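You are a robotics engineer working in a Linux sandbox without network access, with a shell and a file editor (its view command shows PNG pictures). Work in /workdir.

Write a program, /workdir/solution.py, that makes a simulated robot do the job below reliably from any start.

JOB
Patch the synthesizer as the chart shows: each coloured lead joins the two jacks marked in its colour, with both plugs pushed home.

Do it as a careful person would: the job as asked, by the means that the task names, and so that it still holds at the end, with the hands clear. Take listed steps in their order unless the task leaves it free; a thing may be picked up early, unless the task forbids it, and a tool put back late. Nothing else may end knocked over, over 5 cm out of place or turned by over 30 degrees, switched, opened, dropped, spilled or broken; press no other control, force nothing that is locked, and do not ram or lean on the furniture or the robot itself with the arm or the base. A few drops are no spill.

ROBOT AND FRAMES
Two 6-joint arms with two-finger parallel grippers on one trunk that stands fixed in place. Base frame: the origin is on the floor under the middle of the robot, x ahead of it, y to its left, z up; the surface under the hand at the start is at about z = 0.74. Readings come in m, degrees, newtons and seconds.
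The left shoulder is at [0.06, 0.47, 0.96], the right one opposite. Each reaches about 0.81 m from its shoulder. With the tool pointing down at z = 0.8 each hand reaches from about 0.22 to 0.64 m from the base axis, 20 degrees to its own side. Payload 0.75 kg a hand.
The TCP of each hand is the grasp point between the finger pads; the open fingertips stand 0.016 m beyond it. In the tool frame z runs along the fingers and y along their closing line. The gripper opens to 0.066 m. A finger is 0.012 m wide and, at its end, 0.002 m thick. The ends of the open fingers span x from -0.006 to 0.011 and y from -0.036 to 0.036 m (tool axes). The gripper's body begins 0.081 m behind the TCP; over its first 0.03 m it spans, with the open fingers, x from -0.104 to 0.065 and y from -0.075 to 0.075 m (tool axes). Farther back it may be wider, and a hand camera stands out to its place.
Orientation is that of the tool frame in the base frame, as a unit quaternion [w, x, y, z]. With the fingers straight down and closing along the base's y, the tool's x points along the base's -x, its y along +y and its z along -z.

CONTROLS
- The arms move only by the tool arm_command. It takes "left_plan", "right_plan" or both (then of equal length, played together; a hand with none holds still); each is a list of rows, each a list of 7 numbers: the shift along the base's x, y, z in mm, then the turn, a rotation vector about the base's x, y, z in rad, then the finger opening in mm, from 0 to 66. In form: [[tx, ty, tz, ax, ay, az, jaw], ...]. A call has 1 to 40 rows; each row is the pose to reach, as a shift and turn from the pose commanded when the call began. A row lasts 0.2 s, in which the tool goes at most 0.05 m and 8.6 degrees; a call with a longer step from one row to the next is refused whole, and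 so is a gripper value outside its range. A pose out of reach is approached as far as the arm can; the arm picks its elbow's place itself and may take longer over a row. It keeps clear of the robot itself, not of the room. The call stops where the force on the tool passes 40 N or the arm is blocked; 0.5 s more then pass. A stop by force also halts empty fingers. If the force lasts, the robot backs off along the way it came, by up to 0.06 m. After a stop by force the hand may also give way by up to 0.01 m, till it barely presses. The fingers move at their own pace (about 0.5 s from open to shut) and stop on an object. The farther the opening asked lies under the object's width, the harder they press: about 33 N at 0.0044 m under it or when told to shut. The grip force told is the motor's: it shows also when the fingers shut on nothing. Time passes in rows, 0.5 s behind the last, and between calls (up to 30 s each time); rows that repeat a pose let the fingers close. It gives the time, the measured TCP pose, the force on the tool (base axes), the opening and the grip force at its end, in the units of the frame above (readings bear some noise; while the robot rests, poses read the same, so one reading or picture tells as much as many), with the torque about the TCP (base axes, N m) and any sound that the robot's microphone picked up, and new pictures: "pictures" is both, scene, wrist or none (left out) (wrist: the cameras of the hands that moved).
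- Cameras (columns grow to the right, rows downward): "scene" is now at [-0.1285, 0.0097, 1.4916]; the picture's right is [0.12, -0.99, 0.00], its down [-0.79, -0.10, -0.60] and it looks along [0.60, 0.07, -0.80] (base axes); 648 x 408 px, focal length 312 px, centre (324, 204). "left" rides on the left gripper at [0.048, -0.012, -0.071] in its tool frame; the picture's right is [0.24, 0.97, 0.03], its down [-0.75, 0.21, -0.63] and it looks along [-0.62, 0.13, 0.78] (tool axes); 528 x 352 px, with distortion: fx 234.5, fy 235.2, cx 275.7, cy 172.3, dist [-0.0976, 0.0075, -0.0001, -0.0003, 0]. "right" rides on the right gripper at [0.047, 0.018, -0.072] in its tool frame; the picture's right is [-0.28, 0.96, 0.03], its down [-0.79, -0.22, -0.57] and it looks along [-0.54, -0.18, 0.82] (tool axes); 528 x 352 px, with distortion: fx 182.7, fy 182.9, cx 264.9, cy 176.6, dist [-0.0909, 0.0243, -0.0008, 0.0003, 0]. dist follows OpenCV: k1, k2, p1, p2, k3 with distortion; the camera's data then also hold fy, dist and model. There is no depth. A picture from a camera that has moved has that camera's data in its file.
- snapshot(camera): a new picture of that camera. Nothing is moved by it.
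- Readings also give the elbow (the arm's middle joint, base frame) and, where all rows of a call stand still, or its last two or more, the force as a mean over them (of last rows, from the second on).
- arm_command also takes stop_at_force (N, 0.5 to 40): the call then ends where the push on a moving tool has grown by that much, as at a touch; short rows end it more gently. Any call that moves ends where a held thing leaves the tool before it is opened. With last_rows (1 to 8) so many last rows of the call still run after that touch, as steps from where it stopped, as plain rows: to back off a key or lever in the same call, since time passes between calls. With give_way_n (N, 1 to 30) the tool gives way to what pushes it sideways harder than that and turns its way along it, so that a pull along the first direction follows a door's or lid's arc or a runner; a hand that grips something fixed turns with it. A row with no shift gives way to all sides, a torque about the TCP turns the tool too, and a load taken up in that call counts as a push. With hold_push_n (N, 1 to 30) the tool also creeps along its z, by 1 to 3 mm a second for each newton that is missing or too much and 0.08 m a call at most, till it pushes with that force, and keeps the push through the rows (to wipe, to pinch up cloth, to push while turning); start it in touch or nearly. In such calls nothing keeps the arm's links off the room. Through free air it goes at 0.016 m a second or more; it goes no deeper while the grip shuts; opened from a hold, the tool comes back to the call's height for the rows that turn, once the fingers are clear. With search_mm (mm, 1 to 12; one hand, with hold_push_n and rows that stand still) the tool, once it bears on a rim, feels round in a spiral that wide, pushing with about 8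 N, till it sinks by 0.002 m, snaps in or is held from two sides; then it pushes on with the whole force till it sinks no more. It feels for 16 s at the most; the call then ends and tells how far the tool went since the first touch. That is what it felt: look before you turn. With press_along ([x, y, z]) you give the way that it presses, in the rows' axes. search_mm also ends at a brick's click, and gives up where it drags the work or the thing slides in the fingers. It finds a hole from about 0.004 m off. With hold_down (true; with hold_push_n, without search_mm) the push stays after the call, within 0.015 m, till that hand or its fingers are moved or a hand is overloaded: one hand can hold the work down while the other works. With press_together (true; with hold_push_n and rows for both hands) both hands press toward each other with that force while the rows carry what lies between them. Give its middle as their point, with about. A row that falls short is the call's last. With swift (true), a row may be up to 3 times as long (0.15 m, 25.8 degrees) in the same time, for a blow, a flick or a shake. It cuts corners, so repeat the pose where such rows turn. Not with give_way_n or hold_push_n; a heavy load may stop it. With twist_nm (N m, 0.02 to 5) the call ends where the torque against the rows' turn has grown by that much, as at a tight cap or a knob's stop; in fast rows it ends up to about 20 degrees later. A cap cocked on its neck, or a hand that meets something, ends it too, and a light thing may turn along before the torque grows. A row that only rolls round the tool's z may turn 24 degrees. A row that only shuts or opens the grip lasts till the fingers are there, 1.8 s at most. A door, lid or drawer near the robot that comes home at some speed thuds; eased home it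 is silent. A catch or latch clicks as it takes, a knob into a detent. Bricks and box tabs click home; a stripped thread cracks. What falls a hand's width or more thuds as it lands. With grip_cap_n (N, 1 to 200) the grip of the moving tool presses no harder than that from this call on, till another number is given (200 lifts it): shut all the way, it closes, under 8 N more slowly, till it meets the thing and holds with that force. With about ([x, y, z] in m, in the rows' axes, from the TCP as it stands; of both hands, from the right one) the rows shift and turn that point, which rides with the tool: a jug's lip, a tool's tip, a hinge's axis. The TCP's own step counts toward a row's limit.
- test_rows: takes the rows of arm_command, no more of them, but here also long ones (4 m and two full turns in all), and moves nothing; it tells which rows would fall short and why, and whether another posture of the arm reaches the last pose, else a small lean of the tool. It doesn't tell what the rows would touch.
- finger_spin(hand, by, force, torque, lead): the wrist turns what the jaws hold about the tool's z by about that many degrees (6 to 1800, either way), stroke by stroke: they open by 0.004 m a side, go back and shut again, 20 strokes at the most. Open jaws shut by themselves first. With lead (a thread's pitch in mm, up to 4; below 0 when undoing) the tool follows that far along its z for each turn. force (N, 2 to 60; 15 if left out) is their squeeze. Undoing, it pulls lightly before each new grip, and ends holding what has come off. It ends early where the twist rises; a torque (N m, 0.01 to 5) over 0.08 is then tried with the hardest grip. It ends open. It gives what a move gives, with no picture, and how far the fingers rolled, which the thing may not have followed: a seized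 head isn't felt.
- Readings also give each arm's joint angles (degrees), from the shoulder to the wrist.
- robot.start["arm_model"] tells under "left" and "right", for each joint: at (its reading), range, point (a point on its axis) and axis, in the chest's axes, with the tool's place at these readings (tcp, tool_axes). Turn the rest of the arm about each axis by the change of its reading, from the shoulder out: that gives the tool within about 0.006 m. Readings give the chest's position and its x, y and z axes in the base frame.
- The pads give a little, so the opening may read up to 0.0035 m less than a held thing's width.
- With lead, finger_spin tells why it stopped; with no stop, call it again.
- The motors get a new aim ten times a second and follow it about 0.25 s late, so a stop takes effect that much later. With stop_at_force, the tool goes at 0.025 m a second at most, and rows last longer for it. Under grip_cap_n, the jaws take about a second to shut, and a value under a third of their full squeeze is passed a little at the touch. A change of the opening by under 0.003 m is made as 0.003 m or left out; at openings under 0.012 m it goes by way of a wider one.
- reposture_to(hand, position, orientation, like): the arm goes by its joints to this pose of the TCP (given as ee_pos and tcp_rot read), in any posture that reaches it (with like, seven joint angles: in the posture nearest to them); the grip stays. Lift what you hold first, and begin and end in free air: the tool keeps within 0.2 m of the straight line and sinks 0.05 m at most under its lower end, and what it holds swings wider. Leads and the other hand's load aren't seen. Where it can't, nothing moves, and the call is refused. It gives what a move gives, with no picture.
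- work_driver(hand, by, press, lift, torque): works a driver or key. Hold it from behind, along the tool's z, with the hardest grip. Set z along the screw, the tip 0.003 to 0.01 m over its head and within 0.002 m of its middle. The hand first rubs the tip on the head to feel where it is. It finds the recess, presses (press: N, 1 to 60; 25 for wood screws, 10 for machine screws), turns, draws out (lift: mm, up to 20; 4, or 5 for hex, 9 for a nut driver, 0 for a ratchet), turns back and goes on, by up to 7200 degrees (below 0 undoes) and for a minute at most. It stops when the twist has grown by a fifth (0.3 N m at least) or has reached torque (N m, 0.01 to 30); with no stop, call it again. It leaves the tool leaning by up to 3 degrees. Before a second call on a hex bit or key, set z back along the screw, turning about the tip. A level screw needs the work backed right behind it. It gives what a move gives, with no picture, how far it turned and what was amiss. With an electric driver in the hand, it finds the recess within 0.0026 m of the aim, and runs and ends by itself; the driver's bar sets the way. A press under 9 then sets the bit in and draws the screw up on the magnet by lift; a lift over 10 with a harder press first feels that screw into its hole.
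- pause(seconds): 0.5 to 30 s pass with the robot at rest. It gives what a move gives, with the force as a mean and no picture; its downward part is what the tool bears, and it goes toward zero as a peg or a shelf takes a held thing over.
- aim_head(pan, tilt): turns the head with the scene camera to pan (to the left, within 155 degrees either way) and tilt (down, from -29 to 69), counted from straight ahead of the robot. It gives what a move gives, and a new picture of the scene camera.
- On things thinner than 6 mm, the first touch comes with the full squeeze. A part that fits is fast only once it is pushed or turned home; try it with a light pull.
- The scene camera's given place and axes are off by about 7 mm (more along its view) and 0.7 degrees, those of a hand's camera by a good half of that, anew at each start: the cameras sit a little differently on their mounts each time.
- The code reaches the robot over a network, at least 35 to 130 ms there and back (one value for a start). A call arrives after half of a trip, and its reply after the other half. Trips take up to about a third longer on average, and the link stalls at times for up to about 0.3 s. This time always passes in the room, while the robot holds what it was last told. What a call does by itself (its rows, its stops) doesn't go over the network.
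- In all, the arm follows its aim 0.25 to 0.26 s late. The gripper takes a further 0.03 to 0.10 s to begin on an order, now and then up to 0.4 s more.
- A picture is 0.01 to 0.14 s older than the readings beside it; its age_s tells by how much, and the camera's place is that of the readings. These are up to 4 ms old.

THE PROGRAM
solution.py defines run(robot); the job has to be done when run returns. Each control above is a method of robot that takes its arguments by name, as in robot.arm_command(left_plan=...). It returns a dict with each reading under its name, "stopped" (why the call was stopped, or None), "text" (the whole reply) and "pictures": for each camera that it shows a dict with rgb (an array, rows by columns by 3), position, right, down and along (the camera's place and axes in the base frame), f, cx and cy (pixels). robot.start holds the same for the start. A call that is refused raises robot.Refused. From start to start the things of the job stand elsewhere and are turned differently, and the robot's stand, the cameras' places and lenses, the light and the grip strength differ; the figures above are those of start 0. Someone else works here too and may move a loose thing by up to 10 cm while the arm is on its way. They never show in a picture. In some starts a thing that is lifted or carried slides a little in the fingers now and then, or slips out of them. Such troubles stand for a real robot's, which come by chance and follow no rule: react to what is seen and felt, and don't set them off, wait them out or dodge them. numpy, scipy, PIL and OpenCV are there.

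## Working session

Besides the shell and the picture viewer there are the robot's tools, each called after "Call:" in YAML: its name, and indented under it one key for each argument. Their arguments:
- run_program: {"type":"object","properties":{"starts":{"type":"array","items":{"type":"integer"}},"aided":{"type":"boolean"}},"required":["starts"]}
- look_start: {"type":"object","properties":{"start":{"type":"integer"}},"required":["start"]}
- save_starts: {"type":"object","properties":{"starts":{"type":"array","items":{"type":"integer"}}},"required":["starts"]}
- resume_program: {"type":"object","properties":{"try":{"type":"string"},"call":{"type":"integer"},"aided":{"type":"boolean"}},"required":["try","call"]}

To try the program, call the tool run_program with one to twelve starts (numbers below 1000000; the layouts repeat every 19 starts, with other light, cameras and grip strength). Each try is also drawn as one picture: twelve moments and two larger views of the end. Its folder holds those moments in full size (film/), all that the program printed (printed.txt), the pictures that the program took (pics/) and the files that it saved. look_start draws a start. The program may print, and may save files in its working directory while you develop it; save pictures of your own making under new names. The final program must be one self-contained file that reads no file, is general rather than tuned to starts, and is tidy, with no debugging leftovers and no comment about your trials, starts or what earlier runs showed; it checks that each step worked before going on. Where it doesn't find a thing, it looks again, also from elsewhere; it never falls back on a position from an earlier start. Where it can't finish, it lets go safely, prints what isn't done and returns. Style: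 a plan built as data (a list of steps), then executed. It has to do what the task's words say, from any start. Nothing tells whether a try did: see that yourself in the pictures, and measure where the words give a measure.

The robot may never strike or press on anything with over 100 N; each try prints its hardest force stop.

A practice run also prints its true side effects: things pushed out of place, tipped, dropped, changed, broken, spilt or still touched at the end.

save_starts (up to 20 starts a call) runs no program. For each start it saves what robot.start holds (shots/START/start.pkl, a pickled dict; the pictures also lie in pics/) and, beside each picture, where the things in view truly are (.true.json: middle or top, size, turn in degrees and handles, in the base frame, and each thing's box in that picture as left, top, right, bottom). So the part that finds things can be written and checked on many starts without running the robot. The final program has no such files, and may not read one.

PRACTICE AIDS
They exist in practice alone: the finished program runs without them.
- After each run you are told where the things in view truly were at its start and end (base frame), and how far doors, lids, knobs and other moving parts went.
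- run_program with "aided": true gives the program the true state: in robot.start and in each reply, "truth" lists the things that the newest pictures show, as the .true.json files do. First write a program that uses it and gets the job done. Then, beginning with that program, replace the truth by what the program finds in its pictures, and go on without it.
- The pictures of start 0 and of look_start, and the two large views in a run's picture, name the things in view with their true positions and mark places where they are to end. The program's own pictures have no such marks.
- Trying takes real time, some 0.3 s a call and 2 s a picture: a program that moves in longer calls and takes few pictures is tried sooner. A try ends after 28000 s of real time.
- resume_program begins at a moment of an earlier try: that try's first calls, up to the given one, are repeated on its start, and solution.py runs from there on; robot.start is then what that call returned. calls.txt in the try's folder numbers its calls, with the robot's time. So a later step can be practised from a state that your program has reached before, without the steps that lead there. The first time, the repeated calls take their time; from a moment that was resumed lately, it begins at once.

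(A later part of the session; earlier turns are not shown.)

```bash
cd /workdir && wc -l src/*.py && cat src/kin.py src/cam.py
```

```text
   185 src/arm.py
   113 src/calib.py
    61 src/cam.py
    72 src/chart.py
    57 src/colour.py
   193 src/hand.py
   196 src/kin.py
   144 src/panel.py
   231 src/pick.py
   118 src/plan.py
   195 src/plug.py
   242 src/room.py
   227 src/seat.py
  2034 total
"""Patch the synthesizer as its chart shows, with one hand that plugs in and one that hands it the plugs."""
from collections import Counter, namedtuple

import cv2
import numpy as np
from scipy.ndimage import maximum_filter
from scipy.optimize import linear_sum_assignment
from scipy.spatial.transform import Rotation

# ---------------------------------------------------------------------------------------------- geometry

UP = np.array([0.0, 0.0, 1.0])
LEVEL = np.array([1.0, 1.0, 0.0])
X, Y, Z = 0, 1, 2


class Trouble(Exception):
    """A step did not work."""


def length(v):
    return np.linalg.norm(v, axis=-1)


def unit(v):
    return np.asarray(v, float) / (length(v)[..., None] + 1e-12)


def dot(a, b):
    return np.sum(a * b, axis=-1)


def vector(x, y, z):
    return np.stack(np.broadcast_arrays(x, y, z), -1).astype(float)


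def heading(angle):
    return vector(np.cos(angle), np.sin(angle), 0)


def bearing(v):
    return np.arctan2(v[..., 1], v[..., 0])


def wrap(angle):
    return (angle + np.pi) % (2 * np.pi) - np.pi


def turn(spin):
    return Rotation.from_rotvec(spin).as_matrix()


def rotvec(matrix):
    return Rotation.from_matrix(matrix).as_rotvec()


def about(axis, angle):
    out, i, j = np.zeros(np.shape(angle) + (3, 3)), (axis + 1) % 3, (axis + 2) % 3
    out[..., axis, axis] = 1
    out[..., i, i] = out[..., j, j] = np.cos(angle)
    out[..., j, i], out[..., i, j] = np.sin(angle), -np.sin(angle)
    return out


def pose(rotation=np.eye(3), position=np.zeros(3)):
    out = np.zeros(np.broadcast_shapes(np.shape(rotation)[:-2], np.shape(position)[:-1]) + (4, 4))
    out[..., :3, :3], out[..., :3, 3], out[..., 3, 3] = rotation, position, 1
    return out


def inverse(t):
    return np.linalg.inv(t)


def apply(t, points):
    turned = np.asarray(points, float) @ np.swapaxes(t[..., :3, :3], -1, -2)
    return turned + (t[..., :3, 3] if np.ndim(points) == 1 else t[..., None, :3, 3])


def shifted(t, shift):
    return pose(t[..., :3, :3], t[..., :3, 3] + shift)


def nudged(t, change):
    """A pose turned about its own origin by change[:3] and shifted by change[3:6], in the base's axes."""
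    return pose(turn(change[..., :3]) @ t[:3, :3], t[:3, 3] + change[..., 3:6])


def frame(z, x):
    z = unit(z)
    x = unit(x - np.dot(x, z) * z)
    return np.column_stack([x, np.cross(z, x), z])


def leaning(azimuth, tilt):
    """Tool axes with the fingers `tilt` off straight down toward `azimuth`, camera underneath."""
    return about(Z, azimuth) @ about(Y, np.pi - tilt)


def sheet(xs, ys, z=0.0):
    return vector(xs[:, None], ys[None, :], z)


def box_gap(points, low, high):
    """Distance from points to a box; negative inside it."""
    out = np.maximum(np.subtract(low, points), np.subtract(points, high))
    return length(np.maximum(out, 0)) + np.minimum(out.max(axis=-1), 0)


def excess(value, limit, scale):
    """A cost that is nothing up to `limit` and 1 at `scale` beyond it."""
    return (np.maximum(value - limit, 0) / scale) ** 2


def minimise(cost, centres, spread, count=600, rounds=8):
    """The values near one of the centres that cost least, and their cost; `cost` takes many rows at once."""
    dice = np.random.default_rng(0)
    centres, spread = np.atleast_2d(centres), np.asarray(spread, float)
    trials = np.vstack([centres, centres[np.arange(count) % len(centres)] + dice.normal(size=(count, len(spread))) * spread])
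    for shrink in np.geomspace(0.6, 0.05, rounds):
        best = trials[np.argsort(cost(trials))[:10]]
        steps = dice.normal(size=(150, len(spread))) * (dice.random((150, len(spread))) < 0.6)
        trials = np.vstack([best, np.repeat(best, 15, axis=0) + steps * spread * shrink])
    costs = cost(trials)
    return trials[np.argmin(costs)], float(costs.min())


class Kinematics:
    """One arm as waist, shoulder, elbow and a z-y-z wrist; angles in radians, one set or many."""
    USED = [0, 1, 3, 4, 5, 6]

    def __init__(self, model, chest):
        point = apply(chest, np.array(model["point"])[self.USED])
        flip = np.sign(model["axis"][0][2])
        self.sign = np.array([flip, 1, 1, flip, 1, flip])
        self.range = np.sort(np.radians(model["range"])[self.USED] * self.sign[:, None])
        q = self.read(model["at"])
        self.shoulder = point[1]
        self.upper = (about(Z, q[0]) @ about(Y, q[1])).T @ (point[2] - point[1]) * [1, 0, 1]
        self.fore = length(point[4] - point[2])
        self.hand = length(apply(chest, model["tcp"]) - point[4])

    def read(self, degrees):
        return np.radians(degrees)[self.USED] * self.sign

    def chain(self, q):
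        r = about(Z, q[..., 0]) @ about(Y, q[..., 1])
        elbow = self.shoulder + r @ self.upper
        r = r @ about(Y, q[..., 2])
        wrist = elbow + r[..., 2] * self.fore
        r = r @ about(Z, q[..., 3]) @ about(Y, q[..., 4]) @ about(Z, q[..., 5])
        return elbow, wrist, pose(r, wrist + r[..., 2] * self.hand)

    def forward(self, q):
        return self.chain(q)[2]

    def solve(self, tool):
        """Joint angles, elbow up, for tool poses; beyond the arm's reach the elbow's angle leaves its range."""
        d = tool[..., :3, 3] - tool[..., :3, 2] * self.hand - self.shoulder
        a, b = length(self.upper), self.fore
        c = np.clip(length(d), abs(a - b) + 1e-3, a + b - 1e-6)
        crook = np.arctan2(self.upper[0], self.upper[2])
        lift = np.arctan2(length(d[..., :2]), d[..., 2]) - np.arccos((a * a + c * c - b * b) / (2 * a * c)) - crook
        elbow = np.pi - np.arccos((a * a + b * b - c * c) / (2 * a * b)) + crook - 3 * (length(d) - c)
        r = about(Y, -lift - elbow) @ about(Z, -bearing(d)) @ tool[..., :3, :3]
        return np.stack([bearing(d), lift, elbow, bearing(r[..., 2]), np.arccos(np.clip(r[..., 2, 2], -1, 1)),
                         np.arctan2(r[..., 2, 1], -r[..., 2, 0])], -1)

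    def leeway(self, q):
        """How far each joint is from its ends, a stretched elbow and a straight wrist; negative if too near."""
        low = np.maximum(self.range[:, 0] + 0.15, [-9, -9, 0.5, -9, 0.22, -9])
        return np.minimum(q - low, self.range[:, 1] - 0.15 - q)

    def strain(self, q):
        leeway = self.leeway(q)
        return np.sum(excess(-leeway, -0.3, 0.25) + excess(-leeway, -0.08, 0.015), axis=-1)

    def axes(self, q):
        elbow, wrist, tool = self.chain(q)
        waist = about(Z, q[0])
        forearm = waist @ about(Y, q[1] + q[2]) @ about(Z, q[3])
        return (np.array([UP, waist[:, 1], waist[:, 1], forearm[:, 2], forearm[:, 1], tool[:3, 2]]),
                np.array([self.shoulder, self.shoulder, elbow, wrist, wrist, wrist]))

    def torques(self, q, point, force):
        axes, pivots = self.axes(q)
        return dot(axes, np.cross(point - pivots, force))

    def weight(self, q):
        """Rough torques (N m) of the arm's own weight."""
        elbow, wrist, tool = self.chain(q)
        out = np.zeros(6)
        for newtons, point, joints in ((7.8, 0.3 * self.shoulder + 0.7 * elbow, 2), (7.2, 0.37 * elbow + 0.63 * wrist, 3),
                                       (6.5, apply(tool, [-0.01, 0, -0.1]), 6)):
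            out[:joints] += self.torques(q, point, -UP * newtons)[:joints]
        return out


class View:
    """A picture with its lens and its camera's pose."""

    def __init__(self, picture, place=None):
        self.picture, self.rgb = picture, picture["rgb"]
        self.f = np.array([picture["f"], picture.get("fy", picture["f"])], float)
        self.centre = np.array([picture["cx"], picture["cy"]], float) - 0.5
        self.dist = np.array(picture.get("dist", np.zeros(5)), float)
        self.told = pose(frame(picture["along"], np.array(picture["right"])), picture["position"])
        self.place = self.told if place is None else place

    def at(self, place):
        return View(self.picture, place)

    @property
    def eye(self):
        return self.place[:3, 3]

    def bend(self, x, y):
        k1, k2, p1, p2, k3 = self.dist
        r2 = np.minimum(x * x + y * y, 3.0)
        gain = 1 + r2 * (k1 + r2 * (k2 + r2 * k3))
        return gain, 2 * p1 * x * y + p2 * (r2 + 2 * x * x), p1 * (r2 + 2 * y * y) + 2 * p2 * x * y

    def depth(self, points):
        return (np.asarray(points) - self.eye) @ self.place[:3, 2]

    def project(self, points):
        p = (np.asarray(points, float) - self.eye) @ self.place[:3, :3]
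        z = np.maximum(p[..., 2], 1e-4)
        x, y = np.clip(p[..., 0] / z, -20, 20), np.clip(p[..., 1] / z, -20, 20)
        gain, dx, dy = self.bend(x, y)
        return np.stack([x * gain + dx, y * gain + dy], -1) * self.f + self.centre

    def rays(self, pixels):
        n = (np.asarray(pixels, float) - self.centre) / self.f
        x, y = n[..., 0], n[..., 1]
        for _ in range(12):
            gain, dx, dy = self.bend(x, y)
            x, y = (n[..., 0] - dx) / gain, (n[..., 1] - dy) / gain
        return unit(np.stack([x, y, np.ones_like(x)], -1)) @ self.place[:3, :3].T

    def on_plane(self, pixels, point, normal=UP):
        rays = self.rays(pixels)
        return self.eye + rays * (np.dot(point - self.eye, normal) / (rays @ normal))[..., None]

    def inside(self, pixels, margin=2):
        h, w = self.rgb.shape[:2]
        return np.all((pixels > margin) & (pixels < np.array([w, h]) - 1 - margin), axis=-1)


def sample(image, pixels, outside=0):
    """Bilinear values of an image at an array of (column, row) places."""
    flat = np.asarray(pixels, np.float32).reshape(-1, 2)
    padded = np.concatenate([flat, np.zeros((-len(flat) % 256, 2), np.float32)]).reshape(-1, 256, 2)
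    if not len(flat):
        return np.zeros(pixels.shape[:-1] + image.shape[2:], image.dtype)
    values = cv2.remap(image, padded, None, cv2.INTER_LINEAR, borderValue=(outside,) * 4)
    return values.reshape((-1,) + image.shape[2:])[:len(flat)].reshape(pixels.shape[:-1] + image.shape[2:])
```

```bash
cd /workdir && cat src/plug.py src/arm.py
```

```text
# A plug's frame has its origin in the body's front face and z toward the tip; nominal measures.
PIN_LENGTH, PIN_RADIUS, BODY_LENGTH, BODY_RADIUS, TAIL_LENGTH = 0.028, 0.003, 0.0255, 0.00665, 0.0365
CABLE_RADIUS, CABLE_LENGTH = 0.0021, 0.308
BODY_MIDDLE = np.array([0.0, 0.0, -BODY_LENGTH / 2])
LYING = np.array([0.02, 0.15, 0.001, 0.003, 0.003])    # doubt about a plug that lies flat with its x upward
SIDE, FRONT, REAR = 0, 1, -1
# What shows of a plug, told by the stretch that is left out. OWN is a hand's view of the plug whose body it holds.
WHOLE, BODY_ONLY, OWN, FRONT_ONLY, ENDS_ONLY = (0, 0), (0.013, 1), (0.001, 1), (-1, -0.007), (-0.022, -0.003)


def contour_marks():
    """Places on a plug's outline: (along the axis, radius, kind, sine of the angle round it, is coloured)."""
    marks = [(s, BODY_RADIUS, SIDE, 1, 1) for s in np.linspace(0.002 - BODY_LENGTH, -0.002, 8)]
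    marks += [(-BODY_LENGTH - s, 0.00425 - 0.13 * s, SIDE, 1, 1) for s in (0.005, 0.007, 0.009)]
    marks += [(0, BODY_RADIUS, FRONT, sine, 1) for sine in (0.1, 0.3, 0.62, 0.72, 0.82)]
    marks += [(-BODY_LENGTH, BODY_RADIUS, REAR, sine, 1) for sine in (0.76, 0.84)]
    marks += [(s, PIN_RADIUS, SIDE, 1, 0) for s in np.linspace(0.009, PIN_LENGTH - 0.003, 6)]
    marks += [(PIN_LENGTH, 0.0018, FRONT, sine, 0) for sine in (0.15, 0.45)]
    return np.vstack([marks, np.array(marks) * [1, 1, 1, -1, 1]])


MARKS = contour_marks()
COLOURED, TIP = MARKS[:, 4] > 0, MARKS[:, 0] == PIN_LENGTH
STRETCH = np.where(MARKS[:, 2] == SIDE, MARKS[:, 3], 0) + 3 * COLOURED    # the two sides and the ends, of pin and body
PINCHED = np.abs(MARKS[:, 0] + 0.01) < 0.009                         # hidden by the fingers that hold the body
SHADED = 0.8 * ((MARKS[:, 0] == 0) & (np.abs(MARKS[:, 3]) > 0.5))    # the front face may be too dark to show its colour


def outline(eye, points, axes, size, marks):
    """For plugs seen from `eye`: the marks' places and their outward directions across the line of sight."""
    along, radius, kind, sine = marks[:, 0] * size, marks[:, 1] * size, marks[:, 2], marks[:, 3]
    to_eye = eye - points
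    height = np.sum(to_eye * axes, axis=1, keepdims=True)
    near = to_eye - height * axes
    distance = np.maximum(np.linalg.norm(near, axis=1, keepdims=True), 0.01)
    near = near / distance
    near_rim = (kind * (along - height) > 0) | ((along == 0) & (np.abs(sine) < 0.5))
    cosine = np.where(kind == SIDE, radius / distance, np.sqrt(1 - sine ** 2) * np.where(near_rim, 1, -1))
    sine = np.sign(sine) * np.sqrt(1 - cosine ** 2)
    near, across, axes = near[:, None], np.cross(axes, near)[:, None], axes[:, None]
    radial = cosine[..., None] * near + sine[..., None] * across
    places = points[:, None] + along[:, None] * axes + radius[:, None] * radial
    sight = places - eye
    rim = unit(np.sum(sight * radial, -1, keepdims=True) * axes - np.sum(sight * axes, -1, keepdims=True) * radial)
    rim *= np.sign(np.sum(rim * axes, -1, keepdims=True)) * kind[:, None]
    return places, np.where((kind == SIDE)[:, None], radial, rim)


def varied(plug, changes):
    """Places and axes of a plug after (tilt to x, tilt to y, shift x, y, z) in its own frame, about its body."""
    tilt = length(changes[:, :2])[:, None]
    axes = np.hstack([changes[:, :2] * np.sinc(tilt / np.pi), np.cos(tilt)]) @ plug[:3, :3].T
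    return apply(plug, changes[:, 2:] + BODY_MIDDLE) - axes * BODY_MIDDLE[2], axes


def varied_pose(plug, change):
    points, axes = varied(plug, change[None])
    return pose(frame(axes[0], plug[:3, 0]), points[0])


class Shot:
    """A view made ready for finding the plugs of one colour by the part of them that shows."""

    def __init__(self, view, tint, colour, size, part=WHOLE, favour=1):
        self.view, self.tint, self.size, self.colour, self.part = view, tint, size, colour, part
        self.by_edges = colour == "white" and favour > 1    # in the air, white takes on the tint of the room
        self.plain = self.shows(MARKS[:, 0]) & ~(PINCHED & (part is OWN))
        self.image = cv2.GaussianBlur(view.rgb.astype(np.float32), (0, 0), 0.7)
        self.like = tint.likeness(self.image, colour, favour)
        self.layers = np.dstack([np.sqrt(self.image + 10), self.like])
        down, right = np.gradient(self.layers[..., :3], axis=(0, 1))
        energy = dot(right, right) + dot(down, down)
        self.grain = (np.dstack([dot(right, right) - dot(down, down), 2 * dot(right, down)])
                      / (0.7 * energy + 0.5 * cv2.GaussianBlur(energy, (0, 0), 1.5) + 0.05)[..., None])

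    def shows(self, stations):
        return (stations <= self.part[0]) | (stations >= self.part[1])

    def scores(self, points, axes):
        """From 0 to 1: how much of each plug's outline is an edge, with the lead's colour inside the body."""
        def core(*stations):
            stations = np.array(stations)[self.shows(np.array(stations)), None] * self.size
            return sample(self.like, self.view.project(points[:, None] + stations * axes[:, None])).mean(axis=1)

        some = np.nonzero(self.shows(MARKS[:, 0]))[0][1::2]
        places, outward = outline(self.view.eye, points, axes, self.size, MARKS[some])
        step = np.maximum(0.0016, 1.2 * length(points - self.view.eye) / self.view.f[0])[:, None, None]
        inner, outer = (sample(self.layers, self.view.project(places + way * step * outward)) for way in (-1, 1))
        contrast = np.sum((inner[..., :3] - outer[..., :3]) ** 2, axis=-1)
        contrast = contrast / (contrast + 0.7)
        border = contrast if self.colour == "white" else 0.25 * contrast + 0.75 * (1 - outer[..., 3])
        body = (np.maximum(inner[..., 3], SHADED[some]) * border)[:, COLOURED[some]].mean(axis=1)
        body = (0.75 * body + 0.25) * core(-0.033, -0.028, -0.02, -0.012, -0.005)
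        if not self.shows(PIN_LENGTH):
            return body
        pin = 0.5 * contrast[:, ~(COLOURED | TIP)[some]].mean(axis=1) + 0.5 * contrast[:, TIP[some]].mean(axis=1)
        bare = 1 - 0.3 * core(0.012, 0.018, 0.024) * (self.colour != "white")
        return body * bare * (1 + (pin - 0.8) * (0.8 if self.part is FRONT_ONLY else 0.2))

    def crispness(self, points, axes):
        """How exactly edges run along all stretches of each outline; about 0.45 at most by chance."""
        some = self.plain & (COLOURED | self.shows(PIN_LENGTH))
        places, outward = outline(self.view.eye, points, axes, self.size, MARKS[some])
        pixels = self.view.project(places)
        right, down = np.moveaxis(unit(self.view.project(places + 0.001 * outward) - pixels), -1, 0)
        along = dot(sample(self.grain, pixels), np.stack([right ** 2 - down ** 2, 2 * right * down], -1))
        stretches = [along[:, STRETCH[some] == stretch].mean(axis=1) for stretch in set(STRETCH[some])]
        return np.mean(stretches, axis=0) - 0.3 * np.std(stretches, axis=0)

    def merits(self, points, axes, strict=False):
        """Scores and crispness in one figure."""
        scores, crispness = self.scores(points, axes), self.crispness(points, axes)
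        if self.by_edges:
            return 0.25 * scores + 0.9 * crispness
        return scores * (1 + (crispness - 0.45) * (1.5 if strict or self.colour == "white" else 0.6))

    def trust(self, plug):
        """From 0 to 1: how surely the plug is there, by its colour or by its edges."""
        points, axes = plug[None, :3, 3], plug[None, :3, 2]
        return max(self.scores(points, axes)[0] * (0.45 if self.by_edges else 1), 2 * self.crispness(points, axes)[0] - 0.55)

    def edges(self, plug, reach):
        """Edges near the outline: places, outward directions, how far out each lies, a pixel's size there, trust."""
        places, outward = (a[0] for a in outline(self.view.eye, plug[None, :3, 3], plug[None, :3, 2], self.size, MARKS))
        pixels = self.view.project(places)
        normals = self.view.project(places + 0.001 * outward) - pixels
        scale = 0.001 / (np.linalg.norm(normals, axis=1) + 1e-6)
        offsets = np.arange(-14, 15) * 0.5
        lines = sample(np.dstack([self.image, self.like]), pixels[:, None] + offsets[:, None] * unit(normals)[:, None])
        slope = np.linalg.norm(lines[:, 5:-3, :3] - lines[:, 3:-5, :3], axis=-1)
        inner = np.maximum(lines[:, :-8, 3], SHADED[:, None])
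        outer = lines[:, 8:, 3] * (0.3 if self.colour == "white" else 0.9)
        fitting = np.where(COLOURED[:, None], 1 if self.by_edges else inner * (1 - outer), 0.5)
        peaks = (slope > np.roll(slope, 1, axis=1)) & (slope >= np.roll(slope, -1, axis=1))
        merit = peaks * fitting * slope ** 2 / (slope ** 2 + 100) * np.exp(-0.5 * (offsets[4:-4] / reach) ** 2)
        rows, best = np.arange(len(MARKS)), 1 + np.argmax(merit[:, 1:-1], axis=1)
        found = offsets[4 + best] + 0.5 * vertex(slope[rows, best - 1], slope[rows, best], slope[rows, best + 1])
        seen = self.view.inside(pixels, 5) & (self.view.depth(places) > 0.02) & self.plain
        return places, outward, found * scale, scale, merit[rows, best] * seen


def search_plug(shots, guess, spread):
    """The change to a guessed plug pose that best matches the shots; `spread` is the guess's doubt."""
    def merit(changes):
        return np.mean([shot.merits(*varied(guess, changes)) for shot in shots], axis=0) - 0.008 * length(changes / spread) ** 2

    dice, eye = np.random.default_rng(0), apply(inverse(guess), shots[0].view.eye)
    effort = 4 if shots[0].by_edges else 1
    changes = dice.normal(size=(effort * (5000 if max(spread / [30, 30, 1, 1, 1]) > 0.01 else 1200), 5)) * spread * 1.3
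    merits, step = merit(changes), np.minimum(spread, [0.15, 0.15, 0.002, 0.002, 0.002])
    for count, shrink in zip(effort * np.array([40, 30, 20, 14, 10, 6, 3, 2]), np.geomspace(0.8, 0.15, 8)):
        moves = dice.normal(size=(count, effort * 320 // count, 5)) * step * shrink
        changes = changes[np.argsort(-merits)[:count], None]
        moves[..., 2:] += unit(changes[..., 2:] - eye) * dice.normal(size=moves[..., :1].shape) * min(spread[2:]) * shrink * 1.5
        moves[:, 0] = 0
        merits = merit((changes + moves).reshape(-1, 5)).reshape(count, -1)
        changes, merits = (changes + moves)[np.arange(count), merits.argmax(axis=1)], merits.max(axis=1)
    return changes[np.argmax(merits)]


def refine_plug(shots, guess, spread, change, slack=0.001):
    """Fit the outline to the edges. All shots but the first may be out of place by `slack`."""
    doubt = np.r_[spread, np.tile([0.25, slack, slack, slack], len(shots))]
    doubt[6:9] = 1e-6
    values = np.r_[change, np.zeros(4 * len(shots))]
    plug, shifts = varied_pose(guess, change), np.random.default_rng(0).normal(size=(600, 3)) * 1.5
    for first, shot in zip(range(10, len(values), 4), shots[1:]):
        merit = shot.merits(plug[:3, 3] + shifts * slack, np.tile(plug[:3, 2], (len(shifts), 1))) - 0.015 * dot(shifts, shifts)
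        values[first:first + 3] = shifts[np.argmax(merit)] * slack
    for reach in (3.0, 3.0, 2.0, 2.0, 1.3, 1.0, 1.0)[3 * shots[0].by_edges:]:
        plug = varied_pose(guess, values[:5])
        axis = plug[:3, 2]
        spins = np.cross(axis, varied(guess, values[:5] + 1e-4 * np.eye(5)[:2])[1]) / 1e-4
        firmness, pull = np.diag(doubt ** -2.0), -values / doubt ** 2
        for first, shot in zip(range(5, len(values), 4), shots):
            shown = shifted(plug, values[first + 1:first + 4])
            places, outward, miss, scale, trust = shot.edges(shown, reach)
            slope = np.zeros((len(MARKS), len(values)))
            slope[:, :2], slope[:, 2:5] = np.cross(places - apply(shown, BODY_MIDDLE), outward) @ spins.T, outward @ guess[:3, :3]
            slope[:, first], slope[:, first + 1:first + 4] = scale * COLOURED, outward
            miss = miss - values[first] * slope[:, first]
            trust = trust * (COLOURED | TIP | (reach < 1.5) | (shot.part in (FRONT_ONLY, ENDS_ONLY)))
            weight = trust / (0.4 * scale) ** 2 / (1 + (miss / scale / (0.5 * reach)) ** 2)
            firmness, pull = firmness + slope.T * weight @ slope, pull + slope.T * weight @ miss
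        values = values + np.linalg.solve(firmness, pull)
    return varied_pose(guess, values[:5])


def find_plug(shots, guess, spread, slack=0.001):
    """The pose of the plug near a guess, and how well each shot shows it."""
    spread = np.asarray(spread, float)
    plug = refine_plug(shots, guess, spread, search_plug(shots[:1] if slack > 0.002 else shots, guess, spread), slack)
    return plug, [shot.trust(plug) for shot in shots]


# ---------------------------------------------------------------------------------------------- the arms

STIFFNESS = np.array([45.0, 215.0, 220.0, 55.0, 88.0, 15.0])     # N m per rad that a joint lags its aim
STICTION = np.radians([0.31, 0.53, 0.39, 0.09, 0.07, 0.27])       # lag at which a joint begins to move
SAG = np.array([0.0, 0.64, 0.62, 0.73, 0.78, 0.0])               # share of the arm's weight that makes it sag
WIDE = 66.0


class Arm:
    """One arm: where it truly is, what it holds, and the aims that bring its soft, sticky joints to a place."""

    def __init__(self, hand, start):
        self.hand, self.side = hand, 1 if hand == "left" else -1
        self.kin = Kinematics(start["arm_model"][hand], pose(np.array(start["chest axes"]).T, start["chest position"]))
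        self.offset, self.way, self.lag_error = np.zeros(6), np.zeros(6), np.zeros((2, 6))
        self.jaw, self.tint = WIDE, Tint()
        self.hold, self.held = None, None    # the kind of hold on a plug, and that plug's pose in the tool's frame
        self.picture = start["pictures"][hand]
        self.update(start)
        self.told_mount = self.mount = inverse(self.kin.forward(self.reading)) @ View(self.picture).told
        self.guess_aim()

    def update(self, reply):
        joints = self.kin.read(reply[self.hand + "_joint angles"])
        tool = self.kin.forward(joints)
        axes, pivots = self.kin.axes(joints)
        slope = np.cross(axes, tool[:3, 3] - pivots).T
        self.reading = joints + np.linalg.pinv(slope, 0.05) @ (reply[self.hand + "_ee_pos"] - tool[:3, 3])
        self.opening = reply[self.hand + "_opening"]

    def guess_aim(self):
        self.aim, self.aim_known = self.kin.forward(self.reading), False

    @property
    def q(self):
        return self.reading + self.offset

    @property
    def tool(self):
        return self.kin.forward(self.q)

    @property
    def view(self):
        return View(self.picture, self.tool @ self.mount)

    def grips(self, hold):
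        """Whether the shut fingers stand as far apart as they do in this hold."""
        return -0.0048 < self.opening - hold.width < 0.0025

    def lag(self, q, way):
        """How far the aim has to lie beyond q for joints that arrive there going this way (-1, 0, 1)."""
        learnt = (self.lag_error[0] * (1 - way) + self.lag_error[1] * (1 + way)) / 2
        return -SAG * self.kin.weight(q) / STIFFNESS + way * STICTION + learnt

    def straight(self, *tools):
        """Joint angles along straight lines through tool poses."""
        path = [self.q]
        for tool in tools:
            first = self.kin.forward(path[-1])
            change = np.r_[rotvec(tool[:3, :3] @ first[:3, :3].T), tool[:3, 3] - first[:3, 3]]
            count = 1 + int(max(length(change[:3]) / 0.1, length(change[3:]) / 0.015))
            path.extend(self.kin.solve(nudged(first, np.outer(np.arange(1, count + 1) / count, change))))
        if self.kin.leeway(np.array(path[1:])).min() < -0.1 or np.abs(np.diff(path, axis=0)).max() > 1.0:
            raise Trouble("the %s arm cannot go straight there" % self.hand)
        return path[1:]

    def aims(self, path, loads):
        """The poses to command for joint angles and added joint torques."""
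        aims, last = [], self.q
        for q, load in zip(path, loads):
            moving = np.abs(q - last) > 0.0012
            self.way = np.where(moving, np.sign(q - last), self.way if aims else 0.0)
            last = np.where(moving, q, last)
            aims.append(self.kin.forward(q - self.offset + self.lag(q, self.way) + load / STIFFNESS))
        return aims

    def row(self, aim):
        return np.r_[(aim[:3, 3] - self.aim[:3, 3]) * 1000, rotvec(aim[:3, :3] @ self.aim[:3, :3].T), self.jaw].tolist()

    def learn_lag(self, goal):
        """After a free move, take up what the joints that moved fell short by."""
        short = goal - self.q
        for joint in np.nonzero((self.way != 0) & (np.abs(short) < 0.025))[0]:
            self.lag_error[int(self.way[joint] > 0), joint] += 0.08 * short[joint]
        self.lag_error = np.clip(self.lag_error, -0.015, 0.015)


class Rig:
    """Both arms and the head, with what is known of the room."""

    def __init__(self, robot):
        self.robot, self.reply = robot, robot.start
        self.arms = [Arm(hand, robot.start) for hand in ("left", "right")]
        self.head_picture, self.head_error, self.head_tint = robot.start["pictures"]["scene"], pose(), Tint()
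        self.room, self.snapped = None, False

    def call(self, control, **arguments):
        try:
            self.reply = getattr(self.robot, control)(**arguments)
        except self.robot.Refused as refusal:
            raise Trouble("%s was refused: %s" % (control, refusal))
        for arm in self.arms:
            arm.update(self.reply)
        self.snapped |= "snap" in str(self.reply.get("heard"))
        return self.reply

    def check_holds(self):
        for arm in self.arms:
            if arm.hold and not arm.grips(arm.hold):
                raise Trouble("the %s hand has lost its plug" % arm.hand)

    def other(self, arm):
        return self.arms[arm is self.arms[0]]

    @property
    def scene(self):
        view = View(self.head_picture)
        return view.at(view.told @ self.head_error)

    def look_round(self):
        self.head_picture = self.robot.snapshot(camera="scene")["pictures"]["scene"]
        return self.scene

    def look(self, arm):
        arm.picture = self.robot.snapshot(camera=arm.hand)["pictures"][arm.hand]
        return arm.view

    def shot(self, arm, colour, part=WHOLE, favour=KNOWN):
        return Shot(self.look(arm), arm.tint, colour, self.room.size, part, favour)

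    def fix_aim(self, arm):
        """In free air: give the arm an aim in absolute terms, so that it is known exactly."""
        if not arm.aim_known:
            aim = arm.kin.forward(arm.reading + arm.lag(arm.q, np.zeros(6)))
            self.call("reposture_to", hand=arm.hand, position=aim[:3, 3].tolist(),
                      orientation=np.roll(Rotation.from_matrix(aim[:3, :3]).as_quat(), 1).tolist(),
                      like=list(self.reply[arm.hand + "_joint angles"]))
            arm.aim, arm.aim_known = aim, True

    def command(self, aims):
        """Send one aim a row to each of the given arms."""
        plans = {arm.hand + "_plan": [arm.row(aim) for aim in aims[arm]] for arm in aims}
        steps = np.diff(list(plans.values()), axis=1, prepend=0)
        reply = self.call("arm_command", swift=bool(np.any((length(steps[..., :3]) > 48) | (length(steps[..., 3:6]) > 0.145))), **plans)
        for arm in aims:
            arm.aim = aims[arm][-1]
            if reply["stopped"]:
                arm.guess_aim()
        if reply["stopped"]:
            raise Trouble("a move was stopped: %s" % reply["stopped"])

    def play(self, paths, loads=0.0):
        """Take arms through one set of joint angles a row."""
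        count = max(len(path) for path in paths.values())
        for first in range(0, count, 40):
            part = slice(first, first + 40)
            self.command({arm: arm.aims(path[part], np.broadcast_to(loads, (count, 6))[part]) for arm, path in paths.items()})

    def move(self, paths, speed=0.2, free=True):
        """Take arms along equally many joint waypoints, easing in and out; `speed` is the top speed in m/s."""
        corners = np.array([np.vstack([arm.q, path]) for arm, path in paths.items()]).swapaxes(0, 1)
        dense = np.vstack([corners[:1]] + [np.linspace(a, b, 2 + int(np.abs(b - a).max() / 0.1))[1:]
                                           for a, b in zip(corners, corners[1:])]).swapaxes(0, 1)
        steps = np.diff([arm.kin.forward(joints) for arm, joints in zip(paths, dense)], axis=1)
        spin = min(0.55, 0.15 + 4 * speed)
        clock = np.r_[0, np.cumsum(1e-6 + np.max([length(steps[..., :3, 3]) / speed,
                                                  length(length(steps[..., :3, :3])) / np.sqrt(2) / spin,
                                                  np.abs(np.diff(dense, axis=1)).max(axis=2) / (1.3 * spin)], axis=(0, 1)))]
        count = int(np.ceil(clock[-1] / 0.2)) + 2
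        pace = np.minimum(1, np.minimum(np.arange(1, count + 1) / 2, np.arange(count, 0, -1) / 3 - 0.2))
        times = np.cumsum(pace) / pace.sum() * clock[-1]
        self.play({arm: np.column_stack([np.interp(times, clock, joint) for joint in joints.T])
                   for arm, joints in zip(paths, dense)})
        for arm, path in paths.items():
            if free and arm.aim_known:
                arm.learn_lag(path[-1])

    def go(self, arm, *tools, speed=0.06, free=True):
        self.move({arm: arm.straight(*tools)}, speed, free)

    def grip(self, arm, jaw):
        arm.jaw = float(jaw)
        self.command({arm: [arm.aim]})
```

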